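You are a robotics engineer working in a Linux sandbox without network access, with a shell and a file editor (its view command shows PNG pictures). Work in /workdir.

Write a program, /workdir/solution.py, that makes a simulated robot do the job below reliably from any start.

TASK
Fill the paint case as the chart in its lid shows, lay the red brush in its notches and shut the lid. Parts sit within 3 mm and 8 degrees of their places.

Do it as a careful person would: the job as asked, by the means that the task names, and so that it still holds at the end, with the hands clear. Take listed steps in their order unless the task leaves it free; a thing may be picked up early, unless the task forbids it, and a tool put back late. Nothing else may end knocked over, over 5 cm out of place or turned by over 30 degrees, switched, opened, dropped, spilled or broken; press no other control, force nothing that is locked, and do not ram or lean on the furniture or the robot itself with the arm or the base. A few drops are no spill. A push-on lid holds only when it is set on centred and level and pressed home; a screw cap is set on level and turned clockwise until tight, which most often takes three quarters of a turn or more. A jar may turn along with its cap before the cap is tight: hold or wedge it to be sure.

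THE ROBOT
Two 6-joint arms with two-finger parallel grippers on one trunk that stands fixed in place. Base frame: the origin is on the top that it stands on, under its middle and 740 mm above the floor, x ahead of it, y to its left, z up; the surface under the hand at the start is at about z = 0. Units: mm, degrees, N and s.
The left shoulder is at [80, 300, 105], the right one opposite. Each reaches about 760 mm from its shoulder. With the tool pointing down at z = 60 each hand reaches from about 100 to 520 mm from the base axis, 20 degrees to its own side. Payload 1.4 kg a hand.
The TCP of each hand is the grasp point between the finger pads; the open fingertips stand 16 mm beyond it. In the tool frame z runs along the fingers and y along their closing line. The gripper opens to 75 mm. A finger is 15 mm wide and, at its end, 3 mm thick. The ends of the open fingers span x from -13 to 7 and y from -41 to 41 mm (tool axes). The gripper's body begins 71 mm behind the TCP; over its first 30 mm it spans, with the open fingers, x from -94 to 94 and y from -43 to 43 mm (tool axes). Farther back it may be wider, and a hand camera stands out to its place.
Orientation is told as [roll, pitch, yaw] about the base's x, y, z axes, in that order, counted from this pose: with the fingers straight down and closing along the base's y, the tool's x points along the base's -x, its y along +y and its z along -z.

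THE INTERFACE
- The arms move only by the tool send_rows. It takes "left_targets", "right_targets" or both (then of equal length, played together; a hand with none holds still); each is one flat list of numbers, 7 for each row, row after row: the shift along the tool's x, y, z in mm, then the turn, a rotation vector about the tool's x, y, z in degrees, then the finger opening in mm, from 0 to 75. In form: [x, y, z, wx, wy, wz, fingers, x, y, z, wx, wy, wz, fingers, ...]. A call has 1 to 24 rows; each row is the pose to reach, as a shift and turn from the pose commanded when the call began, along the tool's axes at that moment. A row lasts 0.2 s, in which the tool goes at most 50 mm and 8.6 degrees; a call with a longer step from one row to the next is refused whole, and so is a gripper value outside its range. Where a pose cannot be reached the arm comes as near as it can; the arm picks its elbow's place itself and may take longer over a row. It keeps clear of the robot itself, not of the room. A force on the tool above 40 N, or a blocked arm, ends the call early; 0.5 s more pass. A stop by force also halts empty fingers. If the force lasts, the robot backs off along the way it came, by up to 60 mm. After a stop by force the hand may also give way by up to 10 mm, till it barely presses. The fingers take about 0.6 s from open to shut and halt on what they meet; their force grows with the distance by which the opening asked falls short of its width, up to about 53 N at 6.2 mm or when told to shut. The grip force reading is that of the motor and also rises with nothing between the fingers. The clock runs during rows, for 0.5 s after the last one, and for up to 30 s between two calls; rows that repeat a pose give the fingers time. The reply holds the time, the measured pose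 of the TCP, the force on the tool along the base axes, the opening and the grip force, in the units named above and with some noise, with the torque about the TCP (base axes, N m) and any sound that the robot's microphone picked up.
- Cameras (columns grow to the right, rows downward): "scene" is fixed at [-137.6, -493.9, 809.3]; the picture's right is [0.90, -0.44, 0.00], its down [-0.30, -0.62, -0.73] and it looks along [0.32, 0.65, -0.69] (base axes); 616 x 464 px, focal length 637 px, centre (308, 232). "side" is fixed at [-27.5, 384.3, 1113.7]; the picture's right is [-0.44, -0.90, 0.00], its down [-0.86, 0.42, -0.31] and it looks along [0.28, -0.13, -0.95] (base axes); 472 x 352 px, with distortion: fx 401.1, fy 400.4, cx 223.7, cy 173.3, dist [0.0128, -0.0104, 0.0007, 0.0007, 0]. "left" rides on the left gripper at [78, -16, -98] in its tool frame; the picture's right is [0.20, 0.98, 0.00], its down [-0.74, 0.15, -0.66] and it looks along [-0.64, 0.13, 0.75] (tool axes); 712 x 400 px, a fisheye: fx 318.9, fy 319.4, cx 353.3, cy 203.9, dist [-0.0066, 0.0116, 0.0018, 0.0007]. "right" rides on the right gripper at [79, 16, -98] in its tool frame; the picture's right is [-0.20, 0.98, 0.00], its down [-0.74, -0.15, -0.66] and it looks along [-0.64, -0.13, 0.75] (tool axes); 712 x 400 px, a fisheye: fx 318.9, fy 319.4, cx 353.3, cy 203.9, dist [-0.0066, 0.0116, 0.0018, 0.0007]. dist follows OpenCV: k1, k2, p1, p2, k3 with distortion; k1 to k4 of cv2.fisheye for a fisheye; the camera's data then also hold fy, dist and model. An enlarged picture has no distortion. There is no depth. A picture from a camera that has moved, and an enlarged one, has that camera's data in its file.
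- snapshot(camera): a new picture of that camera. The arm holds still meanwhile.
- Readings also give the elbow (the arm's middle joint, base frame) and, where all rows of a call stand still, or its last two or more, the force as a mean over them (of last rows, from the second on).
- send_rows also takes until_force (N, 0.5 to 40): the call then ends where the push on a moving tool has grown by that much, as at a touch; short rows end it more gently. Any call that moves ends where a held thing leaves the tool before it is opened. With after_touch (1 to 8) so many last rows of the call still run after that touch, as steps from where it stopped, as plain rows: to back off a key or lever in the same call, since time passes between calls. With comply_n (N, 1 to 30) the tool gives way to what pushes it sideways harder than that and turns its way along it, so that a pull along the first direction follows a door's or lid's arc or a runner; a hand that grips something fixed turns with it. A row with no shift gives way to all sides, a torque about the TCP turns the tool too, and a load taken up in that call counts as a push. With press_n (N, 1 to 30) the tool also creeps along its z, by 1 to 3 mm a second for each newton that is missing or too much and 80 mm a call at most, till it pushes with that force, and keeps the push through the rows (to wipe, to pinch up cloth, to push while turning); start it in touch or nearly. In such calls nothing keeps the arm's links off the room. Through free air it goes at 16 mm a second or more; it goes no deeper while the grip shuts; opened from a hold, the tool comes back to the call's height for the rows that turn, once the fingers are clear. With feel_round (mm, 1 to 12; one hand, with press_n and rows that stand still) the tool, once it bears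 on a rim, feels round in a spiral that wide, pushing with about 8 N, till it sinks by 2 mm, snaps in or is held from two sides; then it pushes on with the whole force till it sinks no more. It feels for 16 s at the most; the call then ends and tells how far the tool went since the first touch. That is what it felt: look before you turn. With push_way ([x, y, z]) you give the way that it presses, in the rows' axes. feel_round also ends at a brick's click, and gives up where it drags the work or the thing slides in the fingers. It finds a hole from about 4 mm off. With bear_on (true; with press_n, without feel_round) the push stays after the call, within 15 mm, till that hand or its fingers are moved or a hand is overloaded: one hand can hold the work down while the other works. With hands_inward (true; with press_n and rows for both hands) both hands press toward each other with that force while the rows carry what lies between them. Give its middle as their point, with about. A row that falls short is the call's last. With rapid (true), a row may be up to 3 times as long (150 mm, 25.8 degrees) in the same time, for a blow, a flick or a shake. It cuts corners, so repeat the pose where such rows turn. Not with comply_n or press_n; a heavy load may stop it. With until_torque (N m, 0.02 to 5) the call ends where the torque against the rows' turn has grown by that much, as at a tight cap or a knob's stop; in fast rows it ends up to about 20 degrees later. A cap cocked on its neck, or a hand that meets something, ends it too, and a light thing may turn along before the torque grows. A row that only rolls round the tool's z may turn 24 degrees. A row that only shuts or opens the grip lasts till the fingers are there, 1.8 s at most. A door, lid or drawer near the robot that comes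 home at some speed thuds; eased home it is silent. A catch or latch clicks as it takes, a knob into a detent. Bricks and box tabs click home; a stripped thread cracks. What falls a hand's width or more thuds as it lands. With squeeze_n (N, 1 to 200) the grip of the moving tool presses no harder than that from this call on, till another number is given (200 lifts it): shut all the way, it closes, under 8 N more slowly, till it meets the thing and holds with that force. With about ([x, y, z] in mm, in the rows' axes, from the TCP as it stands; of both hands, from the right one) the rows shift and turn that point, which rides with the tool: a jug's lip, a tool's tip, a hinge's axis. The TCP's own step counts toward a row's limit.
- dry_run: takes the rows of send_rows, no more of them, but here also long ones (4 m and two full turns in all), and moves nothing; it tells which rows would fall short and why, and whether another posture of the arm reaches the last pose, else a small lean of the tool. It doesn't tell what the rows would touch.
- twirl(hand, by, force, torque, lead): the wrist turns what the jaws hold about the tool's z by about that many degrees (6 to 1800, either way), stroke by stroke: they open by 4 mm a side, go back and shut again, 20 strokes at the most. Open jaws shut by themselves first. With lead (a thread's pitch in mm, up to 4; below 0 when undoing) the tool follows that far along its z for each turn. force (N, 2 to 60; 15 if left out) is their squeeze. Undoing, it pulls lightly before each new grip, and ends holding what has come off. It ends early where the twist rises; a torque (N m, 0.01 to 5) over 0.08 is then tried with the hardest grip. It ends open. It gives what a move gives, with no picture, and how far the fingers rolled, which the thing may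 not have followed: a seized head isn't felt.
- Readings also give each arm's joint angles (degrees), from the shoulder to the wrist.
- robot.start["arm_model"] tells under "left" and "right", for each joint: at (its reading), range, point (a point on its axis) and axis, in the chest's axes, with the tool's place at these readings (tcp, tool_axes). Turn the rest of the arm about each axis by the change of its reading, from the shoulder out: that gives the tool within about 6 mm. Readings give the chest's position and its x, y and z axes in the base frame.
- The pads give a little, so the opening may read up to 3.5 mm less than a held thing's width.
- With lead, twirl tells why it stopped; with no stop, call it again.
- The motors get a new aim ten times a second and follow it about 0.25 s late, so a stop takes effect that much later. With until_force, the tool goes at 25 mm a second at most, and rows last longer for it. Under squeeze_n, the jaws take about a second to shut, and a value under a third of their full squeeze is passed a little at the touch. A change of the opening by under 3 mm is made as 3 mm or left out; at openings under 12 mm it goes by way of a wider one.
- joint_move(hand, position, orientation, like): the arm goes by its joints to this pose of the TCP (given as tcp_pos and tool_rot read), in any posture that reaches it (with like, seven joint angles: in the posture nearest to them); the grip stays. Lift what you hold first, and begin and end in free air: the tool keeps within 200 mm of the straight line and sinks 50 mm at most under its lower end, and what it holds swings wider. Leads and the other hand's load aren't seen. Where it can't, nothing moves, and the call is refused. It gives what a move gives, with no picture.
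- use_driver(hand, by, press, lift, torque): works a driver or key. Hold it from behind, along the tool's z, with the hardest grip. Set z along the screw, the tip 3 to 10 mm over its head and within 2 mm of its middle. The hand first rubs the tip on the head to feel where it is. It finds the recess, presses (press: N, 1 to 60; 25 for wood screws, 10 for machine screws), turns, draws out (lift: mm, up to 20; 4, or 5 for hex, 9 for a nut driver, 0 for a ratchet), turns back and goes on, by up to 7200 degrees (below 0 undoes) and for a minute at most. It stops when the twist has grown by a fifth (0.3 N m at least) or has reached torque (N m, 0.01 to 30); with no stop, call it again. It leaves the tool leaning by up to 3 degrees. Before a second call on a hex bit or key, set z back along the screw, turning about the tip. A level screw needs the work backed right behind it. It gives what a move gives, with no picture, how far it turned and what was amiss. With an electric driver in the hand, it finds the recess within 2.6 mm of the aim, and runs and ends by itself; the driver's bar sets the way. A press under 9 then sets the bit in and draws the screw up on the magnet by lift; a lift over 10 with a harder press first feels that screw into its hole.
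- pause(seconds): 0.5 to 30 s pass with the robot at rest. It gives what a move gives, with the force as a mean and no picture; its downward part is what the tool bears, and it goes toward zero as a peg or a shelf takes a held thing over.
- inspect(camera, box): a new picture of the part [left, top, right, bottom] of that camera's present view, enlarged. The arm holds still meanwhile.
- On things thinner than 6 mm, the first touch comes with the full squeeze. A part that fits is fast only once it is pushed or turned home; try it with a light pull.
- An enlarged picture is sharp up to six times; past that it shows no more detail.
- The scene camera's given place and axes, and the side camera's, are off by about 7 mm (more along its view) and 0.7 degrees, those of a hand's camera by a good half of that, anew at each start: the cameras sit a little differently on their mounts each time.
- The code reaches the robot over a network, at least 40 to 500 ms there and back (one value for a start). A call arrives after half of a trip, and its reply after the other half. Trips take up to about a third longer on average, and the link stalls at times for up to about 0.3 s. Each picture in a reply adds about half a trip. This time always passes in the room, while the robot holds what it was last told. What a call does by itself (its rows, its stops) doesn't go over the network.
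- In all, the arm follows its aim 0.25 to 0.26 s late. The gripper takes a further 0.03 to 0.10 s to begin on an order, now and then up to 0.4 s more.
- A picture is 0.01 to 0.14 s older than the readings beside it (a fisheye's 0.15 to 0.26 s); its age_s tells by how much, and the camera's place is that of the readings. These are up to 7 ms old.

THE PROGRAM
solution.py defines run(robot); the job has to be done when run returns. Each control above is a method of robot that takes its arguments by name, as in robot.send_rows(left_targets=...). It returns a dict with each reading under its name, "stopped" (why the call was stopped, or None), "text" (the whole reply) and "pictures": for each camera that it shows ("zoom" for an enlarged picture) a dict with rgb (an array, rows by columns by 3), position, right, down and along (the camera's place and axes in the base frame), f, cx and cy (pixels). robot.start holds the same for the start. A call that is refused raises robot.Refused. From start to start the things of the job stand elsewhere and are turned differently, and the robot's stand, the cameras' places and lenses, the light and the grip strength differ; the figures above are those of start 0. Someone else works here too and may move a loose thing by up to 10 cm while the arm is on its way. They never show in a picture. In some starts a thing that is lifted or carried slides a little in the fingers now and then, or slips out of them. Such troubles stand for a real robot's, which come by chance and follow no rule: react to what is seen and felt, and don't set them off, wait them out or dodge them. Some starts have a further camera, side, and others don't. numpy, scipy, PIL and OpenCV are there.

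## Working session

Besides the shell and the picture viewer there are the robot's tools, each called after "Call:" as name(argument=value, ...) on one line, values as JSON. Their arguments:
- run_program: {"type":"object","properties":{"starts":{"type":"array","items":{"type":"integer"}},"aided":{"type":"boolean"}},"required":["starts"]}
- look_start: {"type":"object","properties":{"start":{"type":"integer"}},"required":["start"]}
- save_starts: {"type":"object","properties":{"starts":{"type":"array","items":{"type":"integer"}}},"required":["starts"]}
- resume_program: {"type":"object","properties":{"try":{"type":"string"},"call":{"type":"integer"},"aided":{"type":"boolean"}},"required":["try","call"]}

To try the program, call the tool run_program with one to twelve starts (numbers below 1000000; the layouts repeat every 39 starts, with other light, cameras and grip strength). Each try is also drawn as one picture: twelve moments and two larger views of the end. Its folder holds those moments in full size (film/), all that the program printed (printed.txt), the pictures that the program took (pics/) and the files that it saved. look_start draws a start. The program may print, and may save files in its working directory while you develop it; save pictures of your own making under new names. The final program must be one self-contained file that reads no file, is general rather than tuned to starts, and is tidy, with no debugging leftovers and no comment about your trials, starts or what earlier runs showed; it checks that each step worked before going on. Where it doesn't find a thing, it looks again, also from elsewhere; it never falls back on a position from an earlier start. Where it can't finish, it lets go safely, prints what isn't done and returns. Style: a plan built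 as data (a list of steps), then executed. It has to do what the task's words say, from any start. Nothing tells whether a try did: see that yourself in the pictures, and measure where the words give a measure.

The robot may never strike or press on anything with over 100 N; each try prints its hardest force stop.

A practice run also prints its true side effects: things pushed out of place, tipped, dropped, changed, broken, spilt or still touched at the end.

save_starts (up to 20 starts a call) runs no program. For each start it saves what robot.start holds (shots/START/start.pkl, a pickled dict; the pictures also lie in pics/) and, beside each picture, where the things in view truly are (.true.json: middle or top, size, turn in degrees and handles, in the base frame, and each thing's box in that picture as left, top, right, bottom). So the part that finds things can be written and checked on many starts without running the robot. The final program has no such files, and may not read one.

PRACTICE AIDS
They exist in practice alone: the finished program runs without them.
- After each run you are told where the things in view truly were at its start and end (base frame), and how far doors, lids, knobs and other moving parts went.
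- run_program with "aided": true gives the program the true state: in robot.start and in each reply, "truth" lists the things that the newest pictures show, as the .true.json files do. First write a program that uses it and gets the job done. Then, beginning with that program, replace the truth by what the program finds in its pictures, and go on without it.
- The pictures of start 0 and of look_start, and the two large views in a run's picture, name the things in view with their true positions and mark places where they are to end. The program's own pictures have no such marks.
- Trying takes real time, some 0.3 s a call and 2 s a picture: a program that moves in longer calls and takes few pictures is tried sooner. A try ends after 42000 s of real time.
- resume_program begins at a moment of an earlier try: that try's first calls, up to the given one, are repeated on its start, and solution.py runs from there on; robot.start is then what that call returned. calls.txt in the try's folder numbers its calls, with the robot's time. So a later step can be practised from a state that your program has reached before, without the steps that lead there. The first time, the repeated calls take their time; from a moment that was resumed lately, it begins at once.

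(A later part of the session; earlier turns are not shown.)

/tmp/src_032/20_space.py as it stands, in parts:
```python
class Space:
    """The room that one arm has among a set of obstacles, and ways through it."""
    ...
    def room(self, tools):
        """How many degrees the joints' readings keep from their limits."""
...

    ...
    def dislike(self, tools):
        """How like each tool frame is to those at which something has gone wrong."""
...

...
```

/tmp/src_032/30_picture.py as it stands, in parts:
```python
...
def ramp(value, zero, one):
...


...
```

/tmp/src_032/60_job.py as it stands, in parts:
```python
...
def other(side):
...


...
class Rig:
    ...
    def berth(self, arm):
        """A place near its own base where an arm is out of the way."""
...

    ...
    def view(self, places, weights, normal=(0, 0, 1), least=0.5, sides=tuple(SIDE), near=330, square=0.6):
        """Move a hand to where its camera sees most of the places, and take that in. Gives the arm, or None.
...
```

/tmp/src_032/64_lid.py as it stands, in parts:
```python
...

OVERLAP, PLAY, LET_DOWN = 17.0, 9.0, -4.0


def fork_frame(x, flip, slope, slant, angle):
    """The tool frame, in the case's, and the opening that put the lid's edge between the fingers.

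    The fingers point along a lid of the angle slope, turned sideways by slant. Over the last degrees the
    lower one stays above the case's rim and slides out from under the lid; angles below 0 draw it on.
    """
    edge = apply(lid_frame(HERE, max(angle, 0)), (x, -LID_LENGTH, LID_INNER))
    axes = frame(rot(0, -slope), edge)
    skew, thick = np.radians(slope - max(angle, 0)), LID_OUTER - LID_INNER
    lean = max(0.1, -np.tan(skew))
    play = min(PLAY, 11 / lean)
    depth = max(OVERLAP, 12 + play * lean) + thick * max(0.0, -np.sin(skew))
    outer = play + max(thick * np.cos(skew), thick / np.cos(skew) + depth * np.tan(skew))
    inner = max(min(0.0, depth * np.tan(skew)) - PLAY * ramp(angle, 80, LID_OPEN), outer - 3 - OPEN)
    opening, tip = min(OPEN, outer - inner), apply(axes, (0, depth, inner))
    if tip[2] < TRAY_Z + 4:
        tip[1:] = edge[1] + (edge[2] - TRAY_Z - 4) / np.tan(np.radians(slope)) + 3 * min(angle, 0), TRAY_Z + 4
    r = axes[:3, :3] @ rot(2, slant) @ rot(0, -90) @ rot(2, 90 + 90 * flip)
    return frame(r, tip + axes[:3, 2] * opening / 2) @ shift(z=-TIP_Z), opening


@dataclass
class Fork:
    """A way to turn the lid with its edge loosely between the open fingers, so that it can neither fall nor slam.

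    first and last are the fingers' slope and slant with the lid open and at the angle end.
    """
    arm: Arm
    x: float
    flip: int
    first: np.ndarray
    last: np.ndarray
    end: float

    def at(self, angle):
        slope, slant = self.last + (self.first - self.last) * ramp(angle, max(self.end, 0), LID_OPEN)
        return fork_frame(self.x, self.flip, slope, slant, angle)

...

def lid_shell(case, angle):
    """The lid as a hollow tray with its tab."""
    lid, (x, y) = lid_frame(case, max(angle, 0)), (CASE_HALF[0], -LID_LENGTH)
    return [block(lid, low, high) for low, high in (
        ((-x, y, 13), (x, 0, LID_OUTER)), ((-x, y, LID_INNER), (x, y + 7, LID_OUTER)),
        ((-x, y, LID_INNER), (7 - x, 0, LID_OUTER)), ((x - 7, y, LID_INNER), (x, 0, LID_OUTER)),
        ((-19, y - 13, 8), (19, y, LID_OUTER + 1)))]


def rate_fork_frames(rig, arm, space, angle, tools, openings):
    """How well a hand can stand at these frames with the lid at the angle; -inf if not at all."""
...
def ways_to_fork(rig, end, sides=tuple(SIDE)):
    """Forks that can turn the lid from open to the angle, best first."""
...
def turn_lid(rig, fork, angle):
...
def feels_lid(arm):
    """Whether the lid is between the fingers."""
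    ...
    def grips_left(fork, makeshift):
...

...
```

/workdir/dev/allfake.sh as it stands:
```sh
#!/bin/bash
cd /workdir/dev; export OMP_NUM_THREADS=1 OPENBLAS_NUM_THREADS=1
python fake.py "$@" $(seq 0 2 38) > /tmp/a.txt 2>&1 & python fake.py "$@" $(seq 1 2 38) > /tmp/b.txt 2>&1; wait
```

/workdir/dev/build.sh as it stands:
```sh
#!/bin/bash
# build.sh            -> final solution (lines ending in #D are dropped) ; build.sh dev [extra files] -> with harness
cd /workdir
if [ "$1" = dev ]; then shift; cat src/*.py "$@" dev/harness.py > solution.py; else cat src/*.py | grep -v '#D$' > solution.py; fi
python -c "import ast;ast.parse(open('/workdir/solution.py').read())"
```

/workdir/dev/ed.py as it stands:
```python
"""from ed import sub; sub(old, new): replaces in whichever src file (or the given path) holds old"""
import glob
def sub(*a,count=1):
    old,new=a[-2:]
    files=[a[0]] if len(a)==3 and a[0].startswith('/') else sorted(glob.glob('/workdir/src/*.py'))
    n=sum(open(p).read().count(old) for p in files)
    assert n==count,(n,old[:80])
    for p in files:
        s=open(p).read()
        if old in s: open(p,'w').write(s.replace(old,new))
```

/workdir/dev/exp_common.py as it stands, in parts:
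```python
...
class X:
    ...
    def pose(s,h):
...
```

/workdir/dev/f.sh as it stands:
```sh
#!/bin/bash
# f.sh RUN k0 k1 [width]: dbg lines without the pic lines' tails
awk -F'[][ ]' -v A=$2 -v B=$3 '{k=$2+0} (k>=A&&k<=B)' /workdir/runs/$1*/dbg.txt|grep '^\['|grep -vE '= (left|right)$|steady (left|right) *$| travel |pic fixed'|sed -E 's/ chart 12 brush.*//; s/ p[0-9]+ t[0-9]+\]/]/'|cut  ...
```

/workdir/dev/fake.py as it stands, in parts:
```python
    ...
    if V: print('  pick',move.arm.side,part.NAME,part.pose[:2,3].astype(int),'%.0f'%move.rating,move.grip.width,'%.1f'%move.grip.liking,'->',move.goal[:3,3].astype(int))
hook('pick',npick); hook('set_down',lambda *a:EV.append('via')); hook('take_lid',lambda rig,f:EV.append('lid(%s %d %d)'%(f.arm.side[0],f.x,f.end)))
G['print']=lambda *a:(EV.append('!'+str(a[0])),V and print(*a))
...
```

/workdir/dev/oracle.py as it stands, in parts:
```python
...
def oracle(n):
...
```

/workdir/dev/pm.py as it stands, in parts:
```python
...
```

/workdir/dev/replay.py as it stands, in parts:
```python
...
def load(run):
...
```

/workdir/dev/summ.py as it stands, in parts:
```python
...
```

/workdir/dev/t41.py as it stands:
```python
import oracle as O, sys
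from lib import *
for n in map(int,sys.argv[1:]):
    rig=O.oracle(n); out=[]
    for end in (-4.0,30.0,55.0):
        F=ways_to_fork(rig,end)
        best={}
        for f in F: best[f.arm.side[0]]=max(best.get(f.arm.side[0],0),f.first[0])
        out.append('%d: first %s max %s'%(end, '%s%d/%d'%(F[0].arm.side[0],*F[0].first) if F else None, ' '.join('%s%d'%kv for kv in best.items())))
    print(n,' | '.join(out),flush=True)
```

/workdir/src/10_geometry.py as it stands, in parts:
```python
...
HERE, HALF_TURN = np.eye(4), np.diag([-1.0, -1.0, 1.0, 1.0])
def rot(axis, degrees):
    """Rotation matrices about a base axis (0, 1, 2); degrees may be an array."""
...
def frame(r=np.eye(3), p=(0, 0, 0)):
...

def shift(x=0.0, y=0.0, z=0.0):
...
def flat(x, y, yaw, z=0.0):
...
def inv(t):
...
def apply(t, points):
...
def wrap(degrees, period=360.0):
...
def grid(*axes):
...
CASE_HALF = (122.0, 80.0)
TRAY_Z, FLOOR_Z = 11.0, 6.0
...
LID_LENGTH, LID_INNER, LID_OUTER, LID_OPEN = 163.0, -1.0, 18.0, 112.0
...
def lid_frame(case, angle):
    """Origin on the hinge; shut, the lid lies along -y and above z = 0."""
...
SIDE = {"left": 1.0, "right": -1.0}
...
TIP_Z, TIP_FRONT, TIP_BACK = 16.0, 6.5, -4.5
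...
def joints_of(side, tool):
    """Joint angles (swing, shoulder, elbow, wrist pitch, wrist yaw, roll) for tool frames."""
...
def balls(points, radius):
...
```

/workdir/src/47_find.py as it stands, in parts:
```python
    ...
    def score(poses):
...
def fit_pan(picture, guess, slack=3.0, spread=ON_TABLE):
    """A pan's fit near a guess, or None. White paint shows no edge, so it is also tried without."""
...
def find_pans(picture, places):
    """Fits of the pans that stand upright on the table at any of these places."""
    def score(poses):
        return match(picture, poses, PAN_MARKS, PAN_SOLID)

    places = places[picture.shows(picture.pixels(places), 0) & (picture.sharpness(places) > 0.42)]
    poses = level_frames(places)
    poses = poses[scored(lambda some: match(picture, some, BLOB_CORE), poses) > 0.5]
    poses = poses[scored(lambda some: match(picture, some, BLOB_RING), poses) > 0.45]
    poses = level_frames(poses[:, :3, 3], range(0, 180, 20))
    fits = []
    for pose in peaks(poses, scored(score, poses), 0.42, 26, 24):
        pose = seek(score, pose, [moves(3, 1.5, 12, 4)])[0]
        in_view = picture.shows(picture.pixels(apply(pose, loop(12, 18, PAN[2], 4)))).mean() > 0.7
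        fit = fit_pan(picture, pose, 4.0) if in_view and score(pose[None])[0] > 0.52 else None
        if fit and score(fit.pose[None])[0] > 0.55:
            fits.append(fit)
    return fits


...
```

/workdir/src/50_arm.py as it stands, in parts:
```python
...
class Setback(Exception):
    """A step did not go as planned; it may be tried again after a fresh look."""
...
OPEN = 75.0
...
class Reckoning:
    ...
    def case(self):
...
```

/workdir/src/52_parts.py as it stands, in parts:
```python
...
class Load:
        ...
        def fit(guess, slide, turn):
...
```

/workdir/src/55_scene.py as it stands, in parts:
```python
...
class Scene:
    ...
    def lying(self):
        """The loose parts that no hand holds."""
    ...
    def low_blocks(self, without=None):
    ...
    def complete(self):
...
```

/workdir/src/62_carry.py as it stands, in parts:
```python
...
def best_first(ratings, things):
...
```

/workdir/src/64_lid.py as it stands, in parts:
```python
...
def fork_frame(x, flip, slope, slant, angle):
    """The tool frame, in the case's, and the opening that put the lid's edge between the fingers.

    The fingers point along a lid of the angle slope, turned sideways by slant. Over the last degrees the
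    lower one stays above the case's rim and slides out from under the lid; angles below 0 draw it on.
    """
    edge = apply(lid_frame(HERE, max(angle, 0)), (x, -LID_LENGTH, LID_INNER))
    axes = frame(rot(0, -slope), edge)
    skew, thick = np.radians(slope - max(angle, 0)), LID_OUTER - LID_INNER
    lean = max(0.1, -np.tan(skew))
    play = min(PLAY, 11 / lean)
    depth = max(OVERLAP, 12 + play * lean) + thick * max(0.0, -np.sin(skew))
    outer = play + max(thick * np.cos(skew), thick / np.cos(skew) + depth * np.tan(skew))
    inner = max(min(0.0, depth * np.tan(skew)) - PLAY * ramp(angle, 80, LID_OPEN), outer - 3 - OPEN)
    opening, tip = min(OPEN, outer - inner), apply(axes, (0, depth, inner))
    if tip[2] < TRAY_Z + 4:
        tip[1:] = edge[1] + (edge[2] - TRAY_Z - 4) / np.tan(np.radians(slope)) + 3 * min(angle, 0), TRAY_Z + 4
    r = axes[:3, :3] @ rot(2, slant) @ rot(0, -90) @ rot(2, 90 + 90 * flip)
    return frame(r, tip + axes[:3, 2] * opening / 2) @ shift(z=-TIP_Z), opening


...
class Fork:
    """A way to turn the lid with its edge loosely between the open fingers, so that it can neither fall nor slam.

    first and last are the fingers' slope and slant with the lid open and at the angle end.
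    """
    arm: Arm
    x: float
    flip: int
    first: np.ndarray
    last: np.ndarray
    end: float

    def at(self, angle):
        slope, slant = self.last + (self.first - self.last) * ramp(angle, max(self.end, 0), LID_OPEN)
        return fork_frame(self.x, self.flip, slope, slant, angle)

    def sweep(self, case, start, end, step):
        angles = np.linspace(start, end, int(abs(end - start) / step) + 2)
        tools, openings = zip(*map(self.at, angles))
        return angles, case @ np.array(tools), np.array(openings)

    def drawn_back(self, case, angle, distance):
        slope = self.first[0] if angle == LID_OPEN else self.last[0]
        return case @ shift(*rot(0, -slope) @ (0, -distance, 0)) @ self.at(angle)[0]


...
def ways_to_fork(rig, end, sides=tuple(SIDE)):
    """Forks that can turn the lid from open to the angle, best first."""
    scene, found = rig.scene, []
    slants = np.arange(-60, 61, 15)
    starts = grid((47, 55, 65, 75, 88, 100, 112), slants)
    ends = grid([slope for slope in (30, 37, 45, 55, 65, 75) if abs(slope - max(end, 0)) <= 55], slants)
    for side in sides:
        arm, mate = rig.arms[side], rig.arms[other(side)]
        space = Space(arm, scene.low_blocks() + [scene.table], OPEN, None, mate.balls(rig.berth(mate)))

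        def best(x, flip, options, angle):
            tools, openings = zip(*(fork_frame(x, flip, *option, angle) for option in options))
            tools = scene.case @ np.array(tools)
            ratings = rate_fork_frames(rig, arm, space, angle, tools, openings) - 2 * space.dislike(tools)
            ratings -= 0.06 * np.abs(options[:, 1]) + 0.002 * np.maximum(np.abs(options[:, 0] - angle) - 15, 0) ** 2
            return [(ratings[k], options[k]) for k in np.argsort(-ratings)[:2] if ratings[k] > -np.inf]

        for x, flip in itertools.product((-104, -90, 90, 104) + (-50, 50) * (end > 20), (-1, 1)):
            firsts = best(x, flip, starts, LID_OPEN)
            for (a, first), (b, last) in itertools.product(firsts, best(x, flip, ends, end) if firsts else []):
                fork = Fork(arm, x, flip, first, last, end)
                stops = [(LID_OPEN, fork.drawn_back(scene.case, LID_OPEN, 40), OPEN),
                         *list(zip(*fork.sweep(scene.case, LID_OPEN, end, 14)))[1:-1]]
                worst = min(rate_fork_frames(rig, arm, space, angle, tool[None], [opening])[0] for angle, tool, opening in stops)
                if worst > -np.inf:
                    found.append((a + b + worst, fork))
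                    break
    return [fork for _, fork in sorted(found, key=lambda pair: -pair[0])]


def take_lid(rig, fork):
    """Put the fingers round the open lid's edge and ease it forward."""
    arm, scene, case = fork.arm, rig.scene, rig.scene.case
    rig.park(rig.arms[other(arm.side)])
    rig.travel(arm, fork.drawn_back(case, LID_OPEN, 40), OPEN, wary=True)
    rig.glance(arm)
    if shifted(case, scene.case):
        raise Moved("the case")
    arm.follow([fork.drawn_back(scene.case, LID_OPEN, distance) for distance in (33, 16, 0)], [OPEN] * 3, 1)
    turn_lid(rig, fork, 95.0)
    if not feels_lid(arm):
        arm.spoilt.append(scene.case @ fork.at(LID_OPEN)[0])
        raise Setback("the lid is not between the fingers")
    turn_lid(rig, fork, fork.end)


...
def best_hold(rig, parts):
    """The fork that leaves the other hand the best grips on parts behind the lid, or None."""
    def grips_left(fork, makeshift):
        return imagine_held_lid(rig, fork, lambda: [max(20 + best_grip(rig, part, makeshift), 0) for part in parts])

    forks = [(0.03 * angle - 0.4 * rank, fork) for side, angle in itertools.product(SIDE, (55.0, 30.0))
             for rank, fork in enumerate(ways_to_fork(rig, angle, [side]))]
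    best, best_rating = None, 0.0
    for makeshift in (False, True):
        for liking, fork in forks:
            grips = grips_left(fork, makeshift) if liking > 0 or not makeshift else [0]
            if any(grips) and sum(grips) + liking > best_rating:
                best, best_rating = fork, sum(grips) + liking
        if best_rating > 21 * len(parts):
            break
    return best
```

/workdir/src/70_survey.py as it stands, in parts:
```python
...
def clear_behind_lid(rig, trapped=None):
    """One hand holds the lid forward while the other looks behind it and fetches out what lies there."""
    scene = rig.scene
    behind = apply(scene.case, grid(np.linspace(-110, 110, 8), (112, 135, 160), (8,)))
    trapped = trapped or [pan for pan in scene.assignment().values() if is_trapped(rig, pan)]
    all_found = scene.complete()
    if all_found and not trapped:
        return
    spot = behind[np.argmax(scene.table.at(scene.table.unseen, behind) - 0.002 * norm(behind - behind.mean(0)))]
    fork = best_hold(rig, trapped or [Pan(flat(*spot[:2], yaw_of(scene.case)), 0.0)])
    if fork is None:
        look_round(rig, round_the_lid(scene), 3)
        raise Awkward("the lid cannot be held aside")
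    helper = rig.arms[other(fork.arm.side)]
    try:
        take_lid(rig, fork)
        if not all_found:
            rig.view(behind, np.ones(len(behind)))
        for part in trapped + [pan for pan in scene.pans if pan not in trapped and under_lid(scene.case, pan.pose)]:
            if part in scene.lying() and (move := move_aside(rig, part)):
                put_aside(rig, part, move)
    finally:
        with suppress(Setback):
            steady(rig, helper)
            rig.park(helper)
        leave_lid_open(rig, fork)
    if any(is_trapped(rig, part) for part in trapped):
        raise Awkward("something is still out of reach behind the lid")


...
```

```bash
cd /workdir/dev; cat > /tmp/e2.py <<'EOF'
from ed import sub
sub('''        fit = fit_pan(picture, pose, 4.0) if in_view and score(pose[None])[0] > 0.52 else None
        if fit and score(fit.pose[None])[0] > 0.55:
''','''        fit = fit_pan(picture, pose, 4.0) if in_view and score(pose[None])[0] > 0.48 else None
        if fit and score(fit.pose[None])[0] + max(fit.share - 0.75, 0) > 0.55:
''')
sub('''    The fingers point along a lid of the angle slope, turned sideways by slant. Over the last degrees the
    lower one stays above the case's rim and slides out from under the lid; angles below 0 draw it on.
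    """
    edge = apply(lid_frame(HERE, max(angle, 0)), (x, -LID_LENGTH, LID_INNER))
    axes = frame(rot(0, -slope), edge)
    skew, thick = np.radians(slope - max(angle, 0)), LID_OUTER - LID_INNER
''','''    The fingers are turned by slant in the lid's plane, and out of it by as much as slope differs from its angle. Over
    the last degrees the lower one stays above the case's rim and slides out from under the lid; angles below 0 draw it on.
    """
    edge = lid_frame(HERE, max(angle, 0)) @ shift(x, -LID_LENGTH, LID_INNER)
    skew, thick = np.radians(slope - max(angle, 0)), LID_OUTER - LID_INNER
    axes = edge @ flat(0, OVERLAP, slant) @ frame(rot(0, -np.degrees(skew)), (0, -OVERLAP, 0))
''')
sub('''        tip[1:] = edge[1] + (edge[2] - TRAY_Z - 4) / np.tan(np.radians(slope)) + 3 * min(angle, 0), TRAY_Z + 4
    r = axes[:3, :3] @ rot(2, slant) @ rot(0, -90) @ rot(2, 90 + 90 * flip)
''','''        under = (edge[2, 3] - TRAY_Z - 4) * axes[1, 1] / -axes[2, 1]
        tip[1:] = edge[1, 3] + under + 3 * min(angle, 0), TRAY_Z + 4
    r = axes[:3, :3] @ rot(0, -90) @ rot(2, 90 + 90 * flip)
''')
sub('''        slope = self.first[0] if angle == LID_OPEN else self.last[0]
        return case @ shift(*rot(0, -slope) @ (0, -distance, 0)) @ self.at(angle)[0]
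''','''        slope, slant = self.first if angle == LID_OPEN else self.last
        way = fork_frame(self.x, self.flip, slope, slant / 2, angle)[0][:3, 2]
        return case @ shift(*-distance * way) @ self.at(angle)[0]
''')
sub('''    end: float

    def at(''','''    end: float
    rating: float

    def at(''')
sub('''    slants = np.arange(-60, 61, 15)
    starts = grid((47, 55, 65, 75, 88, 100, 112), slants)
    ends = grid([slope for slope in (30, 37, 45, 55, 65, 75) if abs(slope - max(end, 0)) <= 55], slants)
''','''    starts = grid((55, 65, 75, 88, 100, 112), range(-90, 91, 15))
    ends = grid([slope for slope in (20, 30, 37, 45, 55, 65, 75) if abs(slope - max(end, 0)) <= 55], range(-75, 76, 15))
''')
sub('''            ratings -= 0.06 * np.abs(options[:, 1]) + 0.002 * np.maximum(np.abs(options[:, 0] - angle) - 15, 0) ** 2
''','''            ratings -= 0.06 * np.abs(options[:, 1]) + ((options[:, 0] - max(angle, 0)) / 39) ** 6
''')
sub("fork = Fork(arm, x, flip, first, last, end)", "fork = Fork(arm, x, flip, first, last, end, a + b)")
sub('''                    found.append((a + b + worst, fork))
                    break
    return [fork for _, fork in sorted(found, key=lambda pair: -pair[0])]
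''','''                    fork.rating += worst
                    found.append(fork)
                    break
    return sorted(found, key=lambda fork: -fork.rating)
''')
sub('''    turn_lid(rig, fork, 95.0)
    if not feels_lid(arm):
        arm.spoilt.append(scene.case @ fork.at(LID_OPEN)[0])
        raise Setback("the lid is not between the fingers")
    turn_lid(rig, fork, fork.end)
''','''    for angle in (95.0, fork.end):
        turn_lid(rig, fork, angle)
        if angle > 20 and not feels_lid(arm):
            arm.spoilt.append(scene.case @ fork.at(LID_OPEN)[0])
            if angle == fork.end:
                arm.at_lid, scene.lid = None, LID_OPEN
            raise Setback("the lid is not between the fingers")
''')
sub('''    forks = [(0.03 * angle - 0.4 * rank, fork) for side, angle in itertools.product(SIDE, (55.0, 30.0))
             for rank, fork in enumerate(ways_to_fork(rig, angle, [side]))]
    best, best_rating = None, 0.0
    for makeshift in (False, True):
        for liking, fork in forks:
            grips = grips_left(fork, makeshift) if liking > 0 or not makeshift else [0]
            if any(grips) and sum(grips) + liking > best_rating:
                best, best_rating = fork, sum(grips) + liking
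        if best_rating > 21 * len(parts):
            break
    return best
''','''    kinds = [ways_to_fork(rig, angle, [side]) for side, angle in itertools.product(SIDE, (55.0, 30.0))]
    best, best_rating = None, -np.inf
    for makeshift, most in ((False, None), (True, 3)):
        for fork in (fork for forks in kinds for fork in forks[:most]):
            grips = grips_left(fork, makeshift)
            rating = sum(grips) + 0.03 * fork.end + 0.5 * (fork.rating - 48)
            if any(grips) and rating > best_rating:
                best, best_rating = fork, rating
        if best_rating > 20 * len(parts):
            break
    return best
''')
sub('''    all_found = scene.complete()
    if all_found and not trapped:
''','''    if scene.complete() and not trapped:
''')
sub('''        if not all_found:
            rig.view(behind, np.ones(len(behind)))
''','''        for n in range(4):
            if not scene.complete():
                rig.view(behind, np.ones(len(behind)), rot(2, 137 * n) @ rot(1, 8 * n) @ (0, 0, 1), near=260, square=0.9)
''')
EOF
PYTHONPATH=. python /tmp/e2.py; cd ..; dev/build.sh dev; cd dev; sed -i "s#'%s%d/%d'%(F\[0\].arm.side\[0\],\*F\[0\].first)#'%s%d %d/%d>%d/%d r%.0f'%(F[0].arm.side[0],F[0].x,*F[0].first,*F[0].last,F[0].rating)#; s/first %s max %s/%s [%s]/" t41.py; export OMP_NUM_THREADS=1; (python t41.py $(seq 0 2 38) > /tmp/a.txt 2>&1 & python t41.py $(seq 1 2 38) > /tmp/b.txt 2>&1; wait); sort -n /tmp/a.txt /tmp/b.txt | sed -E 's/\| 30:[^|]*//'
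```

```text
0 -4: l90 75/0>45/0 r44 [l88] | 55: l50 75/15>37/0 r51 [l112 r112]
1 -4: l104 75/45>45/0 r42 [l100 r112] | 55: l104 75/45>37/0 r49 [l100 r112]
2 -4: l-90 75/0>55/0 r41 [l75 r100] | 55: l-90 75/0>37/0 r52 [l75 r112]
3 -4: r90 75/30>45/0 r44 [r75 l75] | 55: l-104 75/0>30/0 r50 [l100 r100]
4 -4: l-104 75/-30>45/0 r44 [l75 r88] | 55: r50 75/30>37/0 r50 [r88 l88]
5 -4: l90 112/-15>45/-60 r39 [l112 r75] | 55: r-104 75/-60>37/0 r48 [r75 l112]
6 -4: l-104 75/-15>45/0 r45 [l75 r75] | 55: l-50 75/-30>37/0 r50 [l88 r100]
7 -4: l104 88/30>45/60 r39 [l88] | 55: l90 88/30>37/15 r50 [l88 r112]
8 -4: r-104 75/30>45/0 r44 [r75 l75] | 55: r50 75/15>37/0 r50 [r75 l88]
9 -4: r90 75/0>45/0 r46 [r75 l75] | 55: r-50 75/30>37/0 r50 [r75 l88]
10 -4: l90 75/-15>45/0 r45 [l75 r100] | 55: l-90 75/0>37/0 r52 [l75 r100]
11 -4: r90 75/15>45/0 r45 [r75 l75] | 55: l-50 75/-15>37/0 r51 [l75 r100]
12 -4: l90 75/-15>45/0 r45 [l75 r100] | 55: l-90 75/0>37/0 r51 [l75 r100]
13 -4: l90 75/0>45/15 r43 [l112] | 55: l-50 75/15>37/15 r49 [l112]
14 -4: r-90 75/15>55/0 r37 [r75 l100] | 55: r90 75/0>37/0 r52 [r75 l100]
15 -4: l-104 75/0>45/0 r46 [l75 r75] | 55: l-90 75/-15>37/0 r51 [l100 r75]
16 -4: l90 75/-15>45/0 r45 [l75 r100] | 55: l-90 75/0>37/0 r51 [l75 r100]
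17 -4: r104 112/15>45/60 r41 [r112 l112] | 55: l104 88/75>37/0 r48 [l112 r112]
18 -4: l-104 75/0>45/-15 r44 [l75 r75] | 55: l50 75/-30>37/0 r50 [l100 r88]
19 -4: l104 75/30>45/15 r42 [l75] | 55: l90 75/30>37/0 r50 [l75 r112]
20 -4: r-90 75/30>45/0 r44 [r75 l75] | 55: r104 75/0>30/0 r51 [r75 l100]
21 -4: r-104 75/-15>45/-60 r37 [r75] | 55: r-50 75/-30>37/0 r50 [r88 l112]
22 -4: l104 75/45>45/30 r39 [l100] | 55: l104 75/45>37/0 r49 [l100 r112]
23 -4: l104 75/30>45/0 r44 [l75 r112] | 55: l104 75/15>30/0 r49 [l75 r112]
24 -4: l90 88/15>55/0 r36 [l88] | 55: l-50 100/30>37/15 r49 [l100]
25 -4: l104 75/0>45/0 r46 [l112] | 55: l50 75/15>37/0 r51 [l112 r112]
26 -4: r-104 75/30>45/0 r44 [r75 l75] | 55: r104 75/0>30/0 r51 [r75 l88]
27 -4: r90 75/0>45/0 r46 [r75 l100] | 55: r-50 75/30>37/0 r50 [r75 l100]
28 -4: l104 75/30>45/0 r44 [l75 r112] | 55: l90 75/30>37/0 r50 [l75 r112]
29 -4: r-104 75/30>45/0 r44 [r75 l100] | 55: r90 75/0>37/0 r51 [r75 l100]
30 -4: l104 75/-15>45/0 r45 [l75 r112] | 55: l-50 75/0>37/0 r51 [l75 r112]
31 -4: r-104 75/30>45/0 r44 [r75 l100] | 55: r90 75/0>37/0 r51 [r75 l100]
32 -4: l90 75/0>45/0 r45 [l75] | 55: l-50 75/15>37/15 r50 [l112 r112]
33 -4: l-104 75/15>45/0 r45 [l75] | 55: l90 75/0>37/0 r52 [l75 r112]
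34 -4: r90 75/15>45/0 r45 [r75 l75] | 55: r104 75/15>37/0 r51 [r100 l88]
35 -4: l-90 75/0>45/0 r46 [l75 r100] | 55: l-90 75/0>37/0 r50 [l75 r112]
36 -4: r-90 65/-15>45/0 r43 [r75 l112] | 55: r-104 75/-45>37/0 r49 [r75 l112]
37 -4: r104 55/0>45/45 r24 [r55 l55] | 55: r104 55/0>30/0 r34 [r55 l55]
38 -4: r104 75/15>45/0 r45 [r112 l75] | 55: l-104 75/0>37/0 r51 [l75 r112]
```

```bash
cd /workdir/dev; cat > /tmp/e3.py <<'EOF'
import re
p='/workdir/src/64_lid.py'; s=open(p).read()
a=s.index('OVERLAP, PLAY'); b=s.index('def lid_shell')
s=s[:a]+'''OVERLAP, PLAY, LET_DOWN = 17.0, 9.0, -4.0
# Frames on the lid's rim, with y pointing inward, at which it may be taken; each with its liking.
BRINKS = [(shift(x, -LID_LENGTH, LID_INNER), 0.0) for x in (-104, -90, -50, 50, 90, 104)] + [
    (flat(side * CASE_HALF[0], 25 - LID_LENGTH, 90 * side, LID_INNER), -4.0) for side in (-1, 1)]


def fork_frame(brink, flip, skew, slant, angle):
    """The tool frame, in the case's, and the opening that put the lid's brink between the fingers.

    The fingers are tipped out of the lid's plane by skew, and turned sideways by slant. Over the last degrees
    the lower one stays above the case's rim and slides out from under the lid; angles below 0 draw it on.
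    """
    edge = lid_frame(HERE, max(angle, 0)) @ brink
    axes, thick, skew = edge @ frame(rot(0, -skew)), LID_OUTER - LID_INNER, np.radians(skew)
    lean = max(0.1, -np.tan(skew))
    play = min(PLAY, 11 / lean)
    depth = max(OVERLAP, 12 + play * lean) + thick * max(0.0, -np.sin(skew))
    outer = play + max(thick * np.cos(skew), thick / np.cos(skew) + depth * np.tan(skew))
    inner = max(min(0.0, depth * np.tan(skew)) - PLAY * ramp(angle, 80, LID_OPEN), outer - 3 - OPEN)
    opening, tip = min(OPEN, outer - inner), apply(axes, (0, depth, inner))
    if tip[2] < TRAY_Z + 4:
        tip = apply(axes, (0, (TRAY_Z + 4 - edge[2, 3]) / axes[2, 1], 0)) + 3 * min(angle, 0) * edge[:3, 1]
    r = axes[:3, :3] @ rot(2, slant) @ rot(0, -90) @ rot(2, 90 + 90 * flip)
    return frame(r, tip + axes[:3, 2] * opening / 2) @ shift(z=-TIP_Z), opening


@dataclass
class Fork:
    """A way to turn the lid with its brink loosely between the open fingers, so that it can neither fall nor slam.

    first and last are the fingers' skew and slant with the lid open and at the angle end.
    """
    arm: Arm
    brink: np.ndarray
    flip: int
    first: np.ndarray
    last: np.ndarray
    end: float
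    rating: float

    def at(self, angle):
        skew, slant = self.last + (self.first - self.last) * ramp(angle, max(self.end, 0), LID_OPEN)
        return fork_frame(self.brink, self.flip, skew, slant, angle)

    def sweep(self, case, start, end, step):
        angles = np.linspace(start, end, int(abs(end - start) / step) + 2)
        tools, openings = zip(*map(self.at, angles))
        return angles, case @ np.array(tools), np.array(openings)

    def drawn_back(self, case, angle, distance):
        skew = self.first[0] if angle == LID_OPEN else self.last[0]
        way = fork_frame(self.brink, self.flip, skew, 0, angle)[0][:3, 2]
        return case @ shift(*-distance * way) @ self.at(angle)[0]


'''+s[b:]
a=s.index('    starts = grid('); b=s.index('    return sorted(found')
s=s[:a]+'''    slants = range(-60, 61, 15)
    starts = grid((-47, -37, -24, -12, 0), slants)
    ends = grid([skew for skew in (-25, -12, 0, 15, 30, 37, 45, 55) if 30 <= skew + max(end, 0) <= 75], slants)
    for side in sides:
        arm, mate = rig.arms[side], rig.arms[other(side)]
        space = Space(arm, scene.low_blocks() + [scene.table], OPEN, None, mate.balls(rig.berth(mate)))

        def best(brink, flip, options, angle):
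            tools, openings = zip(*(fork_frame(brink, flip, *option, angle) for option in options))
            tools = scene.case @ np.array(tools)
            ratings = rate_fork_frames(rig, arm, space, angle, tools, openings) - 2 * space.dislike(tools)
            return best_first(ratings - 0.06 * np.abs(options[:, 1]) - (options[:, 0] / 42) ** 6, options)[:2]

        for (brink, liking), flip in itertools.product(BRINKS, (-1, 1)):
            firsts = best(brink, flip, starts, LID_OPEN)
            for (a, first), (b, last) in itertools.product(firsts, best(brink, flip, ends, end) if firsts else []):
                fork = Fork(arm, brink, flip, first, last, end, a + b + liking)
                stops = [(LID_OPEN, fork.drawn_back(scene.case, LID_OPEN, 40), OPEN),
                         *list(zip(*fork.sweep(scene.case, LID_OPEN, end, 14)))[1:-1]]
                fork.rating += min(rate_fork_frames(rig, arm, space, angle, tool[None], [opening])[0]
                                   for angle, tool, opening in stops)
                if fork.rating > -np.inf:
                    found.append(fork)
                    break
'''+s[b:]
open(p,'w').write(s)
EOF
python /tmp/e3.py; sed -i "s/    if isinstance(x, Fork): return .*/    if isinstance(x, Fork): return 'Fork(%s %d,%d f%d %s>%s end %d r%.0f)' % (x.arm.side, *x.brink[:2, 3], x.flip, x.first, x.last, x.end, x.rating)/" harness.py; sed -i 's/f\.x,f\.end/f.brink[0,3],f.end/' fake.py; cd ..; dev/build.sh dev; cd dev; sed -i 's/F\[0\]\.x/F[0].brink[0,3]/; s/best.get(f.arm.side\[0\],0)/best.get(f.arm.side[0],-99)/' t41.py; export OMP_NUM_THREADS=1; (python t41.py $(seq 0 2 38) > /tmp/a.txt 2>&1 & python t41.py $(seq 1 2 38) > /tmp/b.txt 2>&1; wait); sort -n /tmp/a.txt /tmp/b.txt | sed -E 's/\| 30:[^|]*//'
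```

```text
0 -4: l90 -37/0>45/0 r46 [l-37] | 55: l50 -37/15>-12/0 r51 [l-24 r0]
1 -4: l104 -47/15>45/0 r45 [l-47 r0] | 55: l104 -47/15>-25/0 r50 [l-12 r0]
2 -4: l-90 -37/0>55/0 r44 [l-37] | 55: l-90 -37/0>-12/0 r52 [l-37 r-12]
3 -4: r104 -47/0>45/0 r46 [r-12 l-37] | 55: l-104 -37/0>-25/0 r51 [l-24 r-12]
4 -4: l-104 -47/0>45/0 r46 [l-37 r-12] | 55: r104 -37/15>-25/0 r50 [r-12 l-37]
5 -4: r-50 -47/-45>45/0 r40 [r-47 l0] | 55: r-122 -37/-15>-25/15 r46 [r-37 l0]
6 -4: l-104 -37/-15>45/0 r46 [l-37 r0] | 55: r104 -37/15>-25/0 r51 [r0 l-24]
7 -4: l122 0/0>45/0 r41 [l0 r0] | 55: l50 -37/30>-12/15 r49 [l0 r0]
8 -4: r-104 -37/30>45/0 r45 [r-37 l-37] | 55: r50 -37/15>-12/0 r51 [r-12 l-24]
9 -4: r90 -37/0>45/0 r47 [r-37 l-37] | 55: r104 -37/0>-25/0 r51 [r-24 l-24]
10 -4: l90 -37/-15>45/0 r46 [l-37 r0] | 55: l-104 -37/0>-25/0 r52 [l-24 r0]
11 -4: r90 -37/15>45/0 r46 [r-12 l-37] | 55: l-50 -37/-15>-12/0 r51 [l-37 r-12]
12 -4: l104 -37/-15>45/0 r46 [l-37 r0] | 55: l-50 -37/0>-25/0 r51 [l-24 r0]
13 -4: l50 -24/15>45/15 r45 [l-24] | 55: l-90 -37/15>-12/15 r49 [l-12]
14 -4: r-50 -37/0>55/0 r43 [r-37 l-12] | 55: r90 -37/0>-25/0 r52 [r-37 l-12]
15 -4: l-104 -37/0>45/0 r47 [l-12 r-37] | 55: l-50 -37/-15>-12/0 r51 [l-12 r-24]
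16 -4: l90 -37/-15>45/0 r46 [l-37 r0] | 55: l-104 -37/0>-25/0 r51 [l-37 r0]
17 -4: l104 -47/45>45/0 r42 [l-47 r0] | 55: l90 -47/60>-25/0 r47 [l0 r0]
18 -4: l104 -37/-30>45/0 r45 [l-37 r-37] | 55: l-50 -37/-15>-12/0 r51 [l-37 r-12]
19 -4: l104 -37/15>45/15 r45 [l-12 r0] | 55: l50 -37/30>-25/15 r50 [l-12 r0]
20 -4: l-104 -47/0>45/0 r46 [l-12 r-37] | 55: r104 -37/0>-25/0 r51 [r-24 l-12]
21 -4: r-50 -37/-30>45/0 r44 [r-12 l0] | 55: r-104 -37/-15>-25/0 r51 [r-12 l0]
22 -4: l122 -12/0>45/-15 r41 [l-12 r0] | 55: l90 -37/45>-25/0 r50 [l-12 r0]
23 -4: l90 -47/0>45/0 r46 [l-37] | 55: l90 -47/0>-25/0 r51 [l-37 r0]
24 -4: l50 -24/15>45/15 r45 [l0] | 55: l-90 -24/30>-25/30 r49 [l0]
25 -4: l104 -37/0>45/0 r47 [l0 r0] | 55: l50 -37/15>-12/0 r51 [l0 r0]
26 -4: r-90 -37/30>45/0 r45 [r-24 l-24] | 55: r104 -37/0>-25/0 r51 [r-24 l-24]
27 -4: r90 -37/0>45/0 r47 [r-37 l-12] | 55: r-50 -47/0>-25/0 r51 [r-24 l-12]
28 -4: l90 -47/0>45/0 r46 [l-24 r0] | 55: l50 -37/30>-12/0 r50 [l-24 r0]
29 -4: r-104 -47/0>45/0 r46 [r-37 l-12] | 55: r104 -37/0>-25/0 r51 [r-24 l-12]
30 -4: l104 -37/-15>45/0 r46 [l-37 r0] | 55: l-90 -37/0>-25/0 r51 [l-37 r0]
31 -4: r-90 -47/0>45/0 r46 [r-37 l-12] | 55: r90 -37/0>-12/0 r51 [r-24 l-12]
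32 -4: l90 -37/0>45/0 r46 [l-24] | 55: l-50 -37/15>-25/15 r50 [l-24 r0]
33 -4: l-104 -37/15>45/0 r46 [l-37 r0] | 55: l90 -37/0>-25/0 r52 [l-24 r0]
34 -4: r90 -37/15>45/0 r46 [r-12 l-37] | 55: r90 -37/15>-25/0 r51 [r-12 l-37]
35 -4: l-90 -37/0>45/0 r47 [l-37 r-24] | 55: l-90 -37/0>-25/0 r50 [l-37 r-12]
36 -4: r-104 -47/-15>45/0 r45 [r-37 l0] | 55: r-104 -47/-15>-25/0 r50 [r-24 l0]
37 -4: None [] | 55: r122 -47/15>-25/-15 r42 [r-47]
38 -4: r90 -37/15>45/0 r46 [r0 l-12] | 55: l-50 -37/-15>-12/0 r51 [l-12 r0]
```

```bash
cd /workdir/dev; cat > t42.py <<'EOF'
import oracle as O, sys
from lib import *
rig=O.oracle(37); scene=rig.scene; print(scene.case[:3,3], [p.pose[:2,3].round() for p in scene.lying()])
for side in SIDE:
    arm, mate = rig.arms[side], rig.arms[other(side)]
    space = Space(arm, scene.low_blocks() + [scene.table], OPEN, None, mate.balls(rig.berth(mate)))
    for brink,_ in BRINKS[-2:]:
      for flip in (-1,1):
        for angle,opts in ((112,grid((-47,-37,-24,-12,0),range(-90,91,15))),(-4,grid((30,37,45,55),range(-75,76,15)))):
            tools,op=zip(*(fork_frame(brink,flip,*o,angle) for o in opts)); tools=scene.case@np.array(tools)
            r=rate_fork_frames(rig,arm,space,angle,tools,op); room=space.room(tools)
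            k=np.argsort(-r)[:3]
            if room.max()>-5: print(side,brink[0,3],flip,angle,'room %.0f'%room.max(),opts[room.argmax()],joints_of(side,tools[room.argmax()]).round(),[(tuple(opts[j].astype(int).tolist()),round(float(r[j]))) for j in k if r[j]>-99])
EOF
OMP_NUM_THREADS=1 python t42.py
```

```text
[496.   2.   0.] [array([ 386., -252.]), array([243., 364.]), array([ 302., -254.]), array([210., 103.]), array([184.,   4.]), array([384., 189.]), array([ 341., -325.]), array([  34., -161.]), array([ 226., -324.]), array([122.,  25.]), array([282., 266.]), array([ 349., -134.])]
left -122.0 -1 -4 room 59 [55. 15.] [-12.  22. 104.  29. -29. -24.] [((55, 45), 18), ((55, 60), 11), ((45, 45), 10)]
left -122.0 1 112 room 53 [-47.   0.] [-10.  36.  85. -11. -34.  -5.] []
left -122.0 1 -4 room -0 [30. 60.] [-31.  32. 161. -88.   5. 115.] []
left 122.0 1 -4 room 18 [ 55. -75.] [-65.  51.  81.  -4.  70.   0.] []
right -122.0 -1 -4 room 18 [55. 75.] [ 65.  52.  79.  -3. -70.   0.] []
right 122.0 -1 112 room 52 [-47.   0.] [ 11.  36.  84. -11.  33.   5.] [((-47, 15), 15), ((-37, 15), 10)]
right 122.0 -1 -4 room 0 [ 30. -60.] [  32.   32.  161.  -88.   -5. -115.] []
right 122.0 1 -4 room 59 [ 55. -15.] [ 13.  22. 104.  29.  29.  24.] [((45, 0), 18), ((55, -15), 18), ((55, 0), 18)]
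```

```bash
cd /workdir/dev; python - <<'EOF'
from ed import sub
sub("(options[:, 0] / 42) ** 6","(options[:, 0] / 40) ** 6")
EOF
cd ..; dev/build.sh dev; cd dev; cat > t43.py <<'EOF'
import oracle as O, sys
from lib import *
rig=O.oracle(37)
for end in (5.,15.,25.,35.):
    print(end,[(f.arm.side,f.brink[0,3],f.flip,f.first,f.last,round(f.rating)) for f in ways_to_fork(rig,end)])
EOF
OMP_NUM_THREADS=1 python t43.py; ls exp_*; cat exp_lid.py 2>/dev/null | head -30; (nohup ./allfake.sh > /dev/null 2>&1 &)
```

```text
5.0 []
15.0 [('right', np.float64(122.0), -1, array([-47.,  15.]), array([ 15., -30.]), 32)]
25.0 [('right', np.float64(122.0), -1, array([-47.,  15.]), array([ 15., -30.]), 33)]
35.0 [('right', np.float64(122.0), -1, array([-47.,  15.]), array([ 15., -30.]), 33)]
exp_common.py
exp_data.py
exp_drop.py
exp_dry.py
exp_ins.py
exp_lid.py
exp_make.py
exp_pick.py
exp_sab.py
exp_servo.py
exp_survey.py
exp_world.py
def run(robot):
    x=X(robot);h='right'
    case=flat(294,-176,-90)@shift(0,2)
    x.go(h,[tool([400,-298,240],0,-25),at_tip([490,-200,200],0,-25),at_tip([490,-200,135],0,-20)],w=0)
    def rep(tag):
        r=robot.snapshot(camera='side')
        print(tag,[t['now'] for t in thing(r,'paint case lid')],[t['centre'] for t in thing(r,'paint case')],x.r[h+'_tcp_pos'],x.r[h+'_ft_force'],[l for l in x.r['text'].split('\n') if 'sound' in l or 'hear' in l])
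    def P(a,gap=6,rad=145): return apply(lid_frame(case,a),(24,-rad,LID_THICK+gap))
    a0=112
    for a in (100,85,70,55,35):
        x.go(h,[at_tip(P(b),0,-20) for b in np.linspace(a0,a,5)],hold=1);rep('push %d'%a)
        x.go(h,at_tip(P(a,26),0,-20),hold=3);rep('back')
        a0=a
    x.go(h,[at_tip(P(b),0,-10) for b in np.linspace(a0,3,10)],hold=1);rep('push 3')
    x.pic('side',[180,100,320,210])
    for g in (0,-3,-6,-9,-12):
        x.go(h,at_tip(P(0,g),0,-10),hold=2);rep('press %d'%g)
    x.go(h,at_tip(P(0,80),0,-10),hold=2);rep('off')
    x.pic('scene',[330,200,510,360]);print(x.r['text'])
```

```bash
cd /workdir; grep -hE 'laid |brush off' runs/03[0-2]*/dbg.txt | grep -B1 'laid' | grep -v '^--' | sed -E 's/ p[0-9]+ t[0-9]+\] +/] /' | cut -c1-150; cd dev; python - <<'EOF'
from replay import *
for run,k in (('32_41',536),('32_57',467),('32_62',501)):
    L=load(run); T={t['name']:t for t in L[k][2]['truth']}
    c=T['paint case']; b=T['watercolour brush']
    C=flat(*c['centre'][:2],c['yaw'])@shift(0,-2); print(run,apply(inv(C),b['centre']).round(1),round(wrap(b['yaw']-c['yaw']),1),{k:v for k,v in b.items() if k not in('name','centre','yaw','box')})
EOF
```

```text
[539] brush off [ 0.3  0.8  7.9 -0.5 -0.  -0.1] held [ 0.1 -0.2 11.3]
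[545] laid [  0.7 -55.5  15.9   0.   -0.7  -0.3] [  0.4 -55.6  15.2  -0.   -0.   -0.4]
[639] brush off [ 0.3 -0.8  8.6 -0.1 -0.1 -0.1] held [-2.1 -0.2 12.3]
[643] laid [ -0.5 -57.1  16.7   0.1  -0.3  -0.4] [ -0.8 -57.4  15.2  -0.   -0.   -0.4]
[564] brush off [ 0.4 -0.1  8.3  0.4 -0.2 -0.2] held [-1.2  0.2 12. ]
[568] laid [ -0.1 -57.7  16.3   0.3   2.    0.8] [  0.2 -57.6  15.1  -0.    0.    0.5]
[655] brush off [-0.1  0.3  7.8 -0.4 -0.1 -0. ] held [-1.1 -0.2 14.6]
[660] laid [  2.2 -55.8  16.4  -0.1   0.5   0.4] [  1.8 -56.2  15.2  -0.    0.1   0.6]
[532] brush off [ 1.1 -1.   6.9  0.7  0.1 -0.1] held [ 1.5  0.2 11.1]
[536] laid [  2.  -57.9  12.    0.3  -4.6  -1. ] [  1.1 -58.5  14.9  -0.   -0.   -0.5]
[557] brush off [-0.1 -0.1  9.5  0.2  0.4 -0.1] held [-4.1  0.1 10.7]
[562] laid [  0.1 -57.1  15.8   0.1  -1.4  -0.5] [ -0.4 -57.2  15.2  -0.   -0.   -0.7]
[862] brush off [ 0.9 -1.   7.  -1.1  0.3 -0.2] held [-0.5 -0.2 10.4]
[867] laid [  1.  -57.7  15.   -0.3  -1.   -0. ] [  1.  -57.7  15.1  -0.   -0.   -0.2]
[750] brush off [-0.1 -0.3 10.2  0.7  0.  -0.1] held [-2.   0.1 16. ]
[755] laid [  1.  -58.2  15.8   0.1   1.1   0.1] [  1.4 -58.   15.2  -0.    0.1  -0.2]
[461] brush off [-0.6 -1.1  8.7  0.5  0.3  0. ] held [-1.9 -0.1 11.3]
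[467] laid [  1.2 -58.1  17.2  -0.2  -4.3  -0.1] [  1.2 -58.1  17.2  -0.2  -4.3  -0.1]
[487] brush off [-0.8 -0.1  8.5  0.7  0.1  0. ] held [-0.5  0.1 11. ]
[491] laid [ -0.2 -58.   14.8   0.1   0.6   0.1] [ -0.3 -58.   14.8  -0.    0.    0.1]
[496] brush off [-0.4 -0.3  8.9 -0.4 -0.1 -0.4] held [-16.5  -0.8  24.2]
[501] laid [ -7.1 -54.9   7.4   0.2  -2.2  -0.9] [ -7.1 -54.9   7.4   0.2  -2.2  -0.9]
[546] brush off [-0.6  0.2  9.1 -0.7 -0.1  0.1] held [ 0.1 -0.4 11.1]
[551] laid [  0.2 -56.8  17.1   0.   -0.1   0.2] [ -0.2 -57.   15.3  -0.    0.    0.2]Traceback (most recent call last):
  File "<stdin>", line 5, in <module>
NameError: name 'flat' is not defined. Did you mean: 'float'?
```

```bash
cd /workdir/dev; python - <<'EOF'
from lib import *
from replay import load
for run,k in (('32_41',536),('32_57',467),('32_62',501)):
    L=load(run); T={t['name']:t for t in L[k][2]['truth']}
    c=T['paint case']; b=T['watercolour brush']
    C=flat(*c['centre'][:2],c['yaw'])@shift(0,-2); print(run,apply(inv(C),b['centre']).round(1),round(wrap(b['yaw']-c['yaw']),1),{k:v for k,v in b.items() if k not in('name','centre','yaw','box')})
EOF
python pm.py 32_41 1 600 536; cp ../view/m.png /tmp/m1.png; python pm.py 32_57 1 600 467; cp ../view/m.png /tmp/m2.png; python pm.py 32_62 2 600 496 501; python - <<'EOF'
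import cv2,numpy as np
a,b,c=[cv2.imread(f) for f in('/tmp/m1.png','/tmp/m2.png','/workdir/view/m.png')]
h=min(a.shape[0],b.shape[0]); cv2.imwrite('/workdir/view/m.png',np.vstack([np.hstack([a[:h],b[:h]]),c]))
EOF
./f.sh 032_start62 478 503 150
```

```text
32_41 [  1.3 -57.6  15. ] 0.0 {'size': [156.0, 9.0, 9.0], 'tilt': 19, 'foot_top_z': [10.0, 21.0]}
32_57 [ -2.1 -57.   15. ] 0.0 {'size': [156.0, 9.0, 9.0], 'tilt': 0, 'foot_top_z': [11.0, 20.0]}
32_62 [  4.  -56.9  15. ] -1.0 {'size': [156.0, 9.0, 9.0], 'tilt': 0, 'foot_top_z': [11.0, 20.0]}
[479]   pic right case None pans 1 as 0
[482]   close [ 0.9  0.9 -6.6 -0.   0.1 -0.2] [-0.2  0.   0.8  0.8 -1.7  1.1]
[484]   down [ 0.6  0.5 -0.3  0.1 -0.4  0.1]
[486]  lay_in_notches right
[489]    pic right case ('0.95', (3, -1)) pans 1 as 0
[491]   pic right case ('0.74', (3, -1)) pans 1 as 0
[492]     load 0.23/42 slipped 0.57/33 [-3.6  0.4  1.8  0.   0.4 -0.2]
[492]   brush off [-5.   1.2 29.6 -0.3 -0.4  0.1] held [-16.4  -0.4  24.3]
[494]     load 0.52/35 slipped 0.52/35 [-0.3  0.1  0.2  0.   0.5  0.4]
[494]   brush off [ 2.3  0.  12.8 -0.2 -0.1 -0.3] held [-16.5  -0.6  24.2]
[496]     load 0.52/34 slipped 0.55/32 [-1.5  0.4 -0.1  0.   0.3 -0.4]
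[496]   brush off [-0.4 -0.3  8.9 -0.4 -0.1 -0.4] held [-16.5  -0.8  24.2]
[498]   let_go right 16.0 
[500]   confirm_brush right
[501]    laid [ -7.1 -54.9   7.4   0.2  -2.2  -0.9] [ -7.1 -54.9   7.4   0.2  -2.2  -0.9]
[501]    !! Setback the brush does not lie right in its notches
[503]   pic right case ('0.75', (3, -1)) pans 1 as 0
[503]  look_where_it_fell 
[503] attempt lay the brush in its notches
[503]  look_where_it_fell 
[503]  move_aside brush(321 4 15 y-1 t0) = Move(58.1 left w9 (-16 0 11 y180 t0) ->(169 127 6 y-134 t0))
[503]  put_aside brush(321 4 15 y-1 t0) Move(58.1 left w9 (-16 0 11 y180 t0) ->(169 127 6 y-134 t0))
[503]   pick brush(321 4 15 y-1 t0) Move(58.1 left w9 (-16 0 11 y180 t0) ->(169 127 6 y-134 t0))
```

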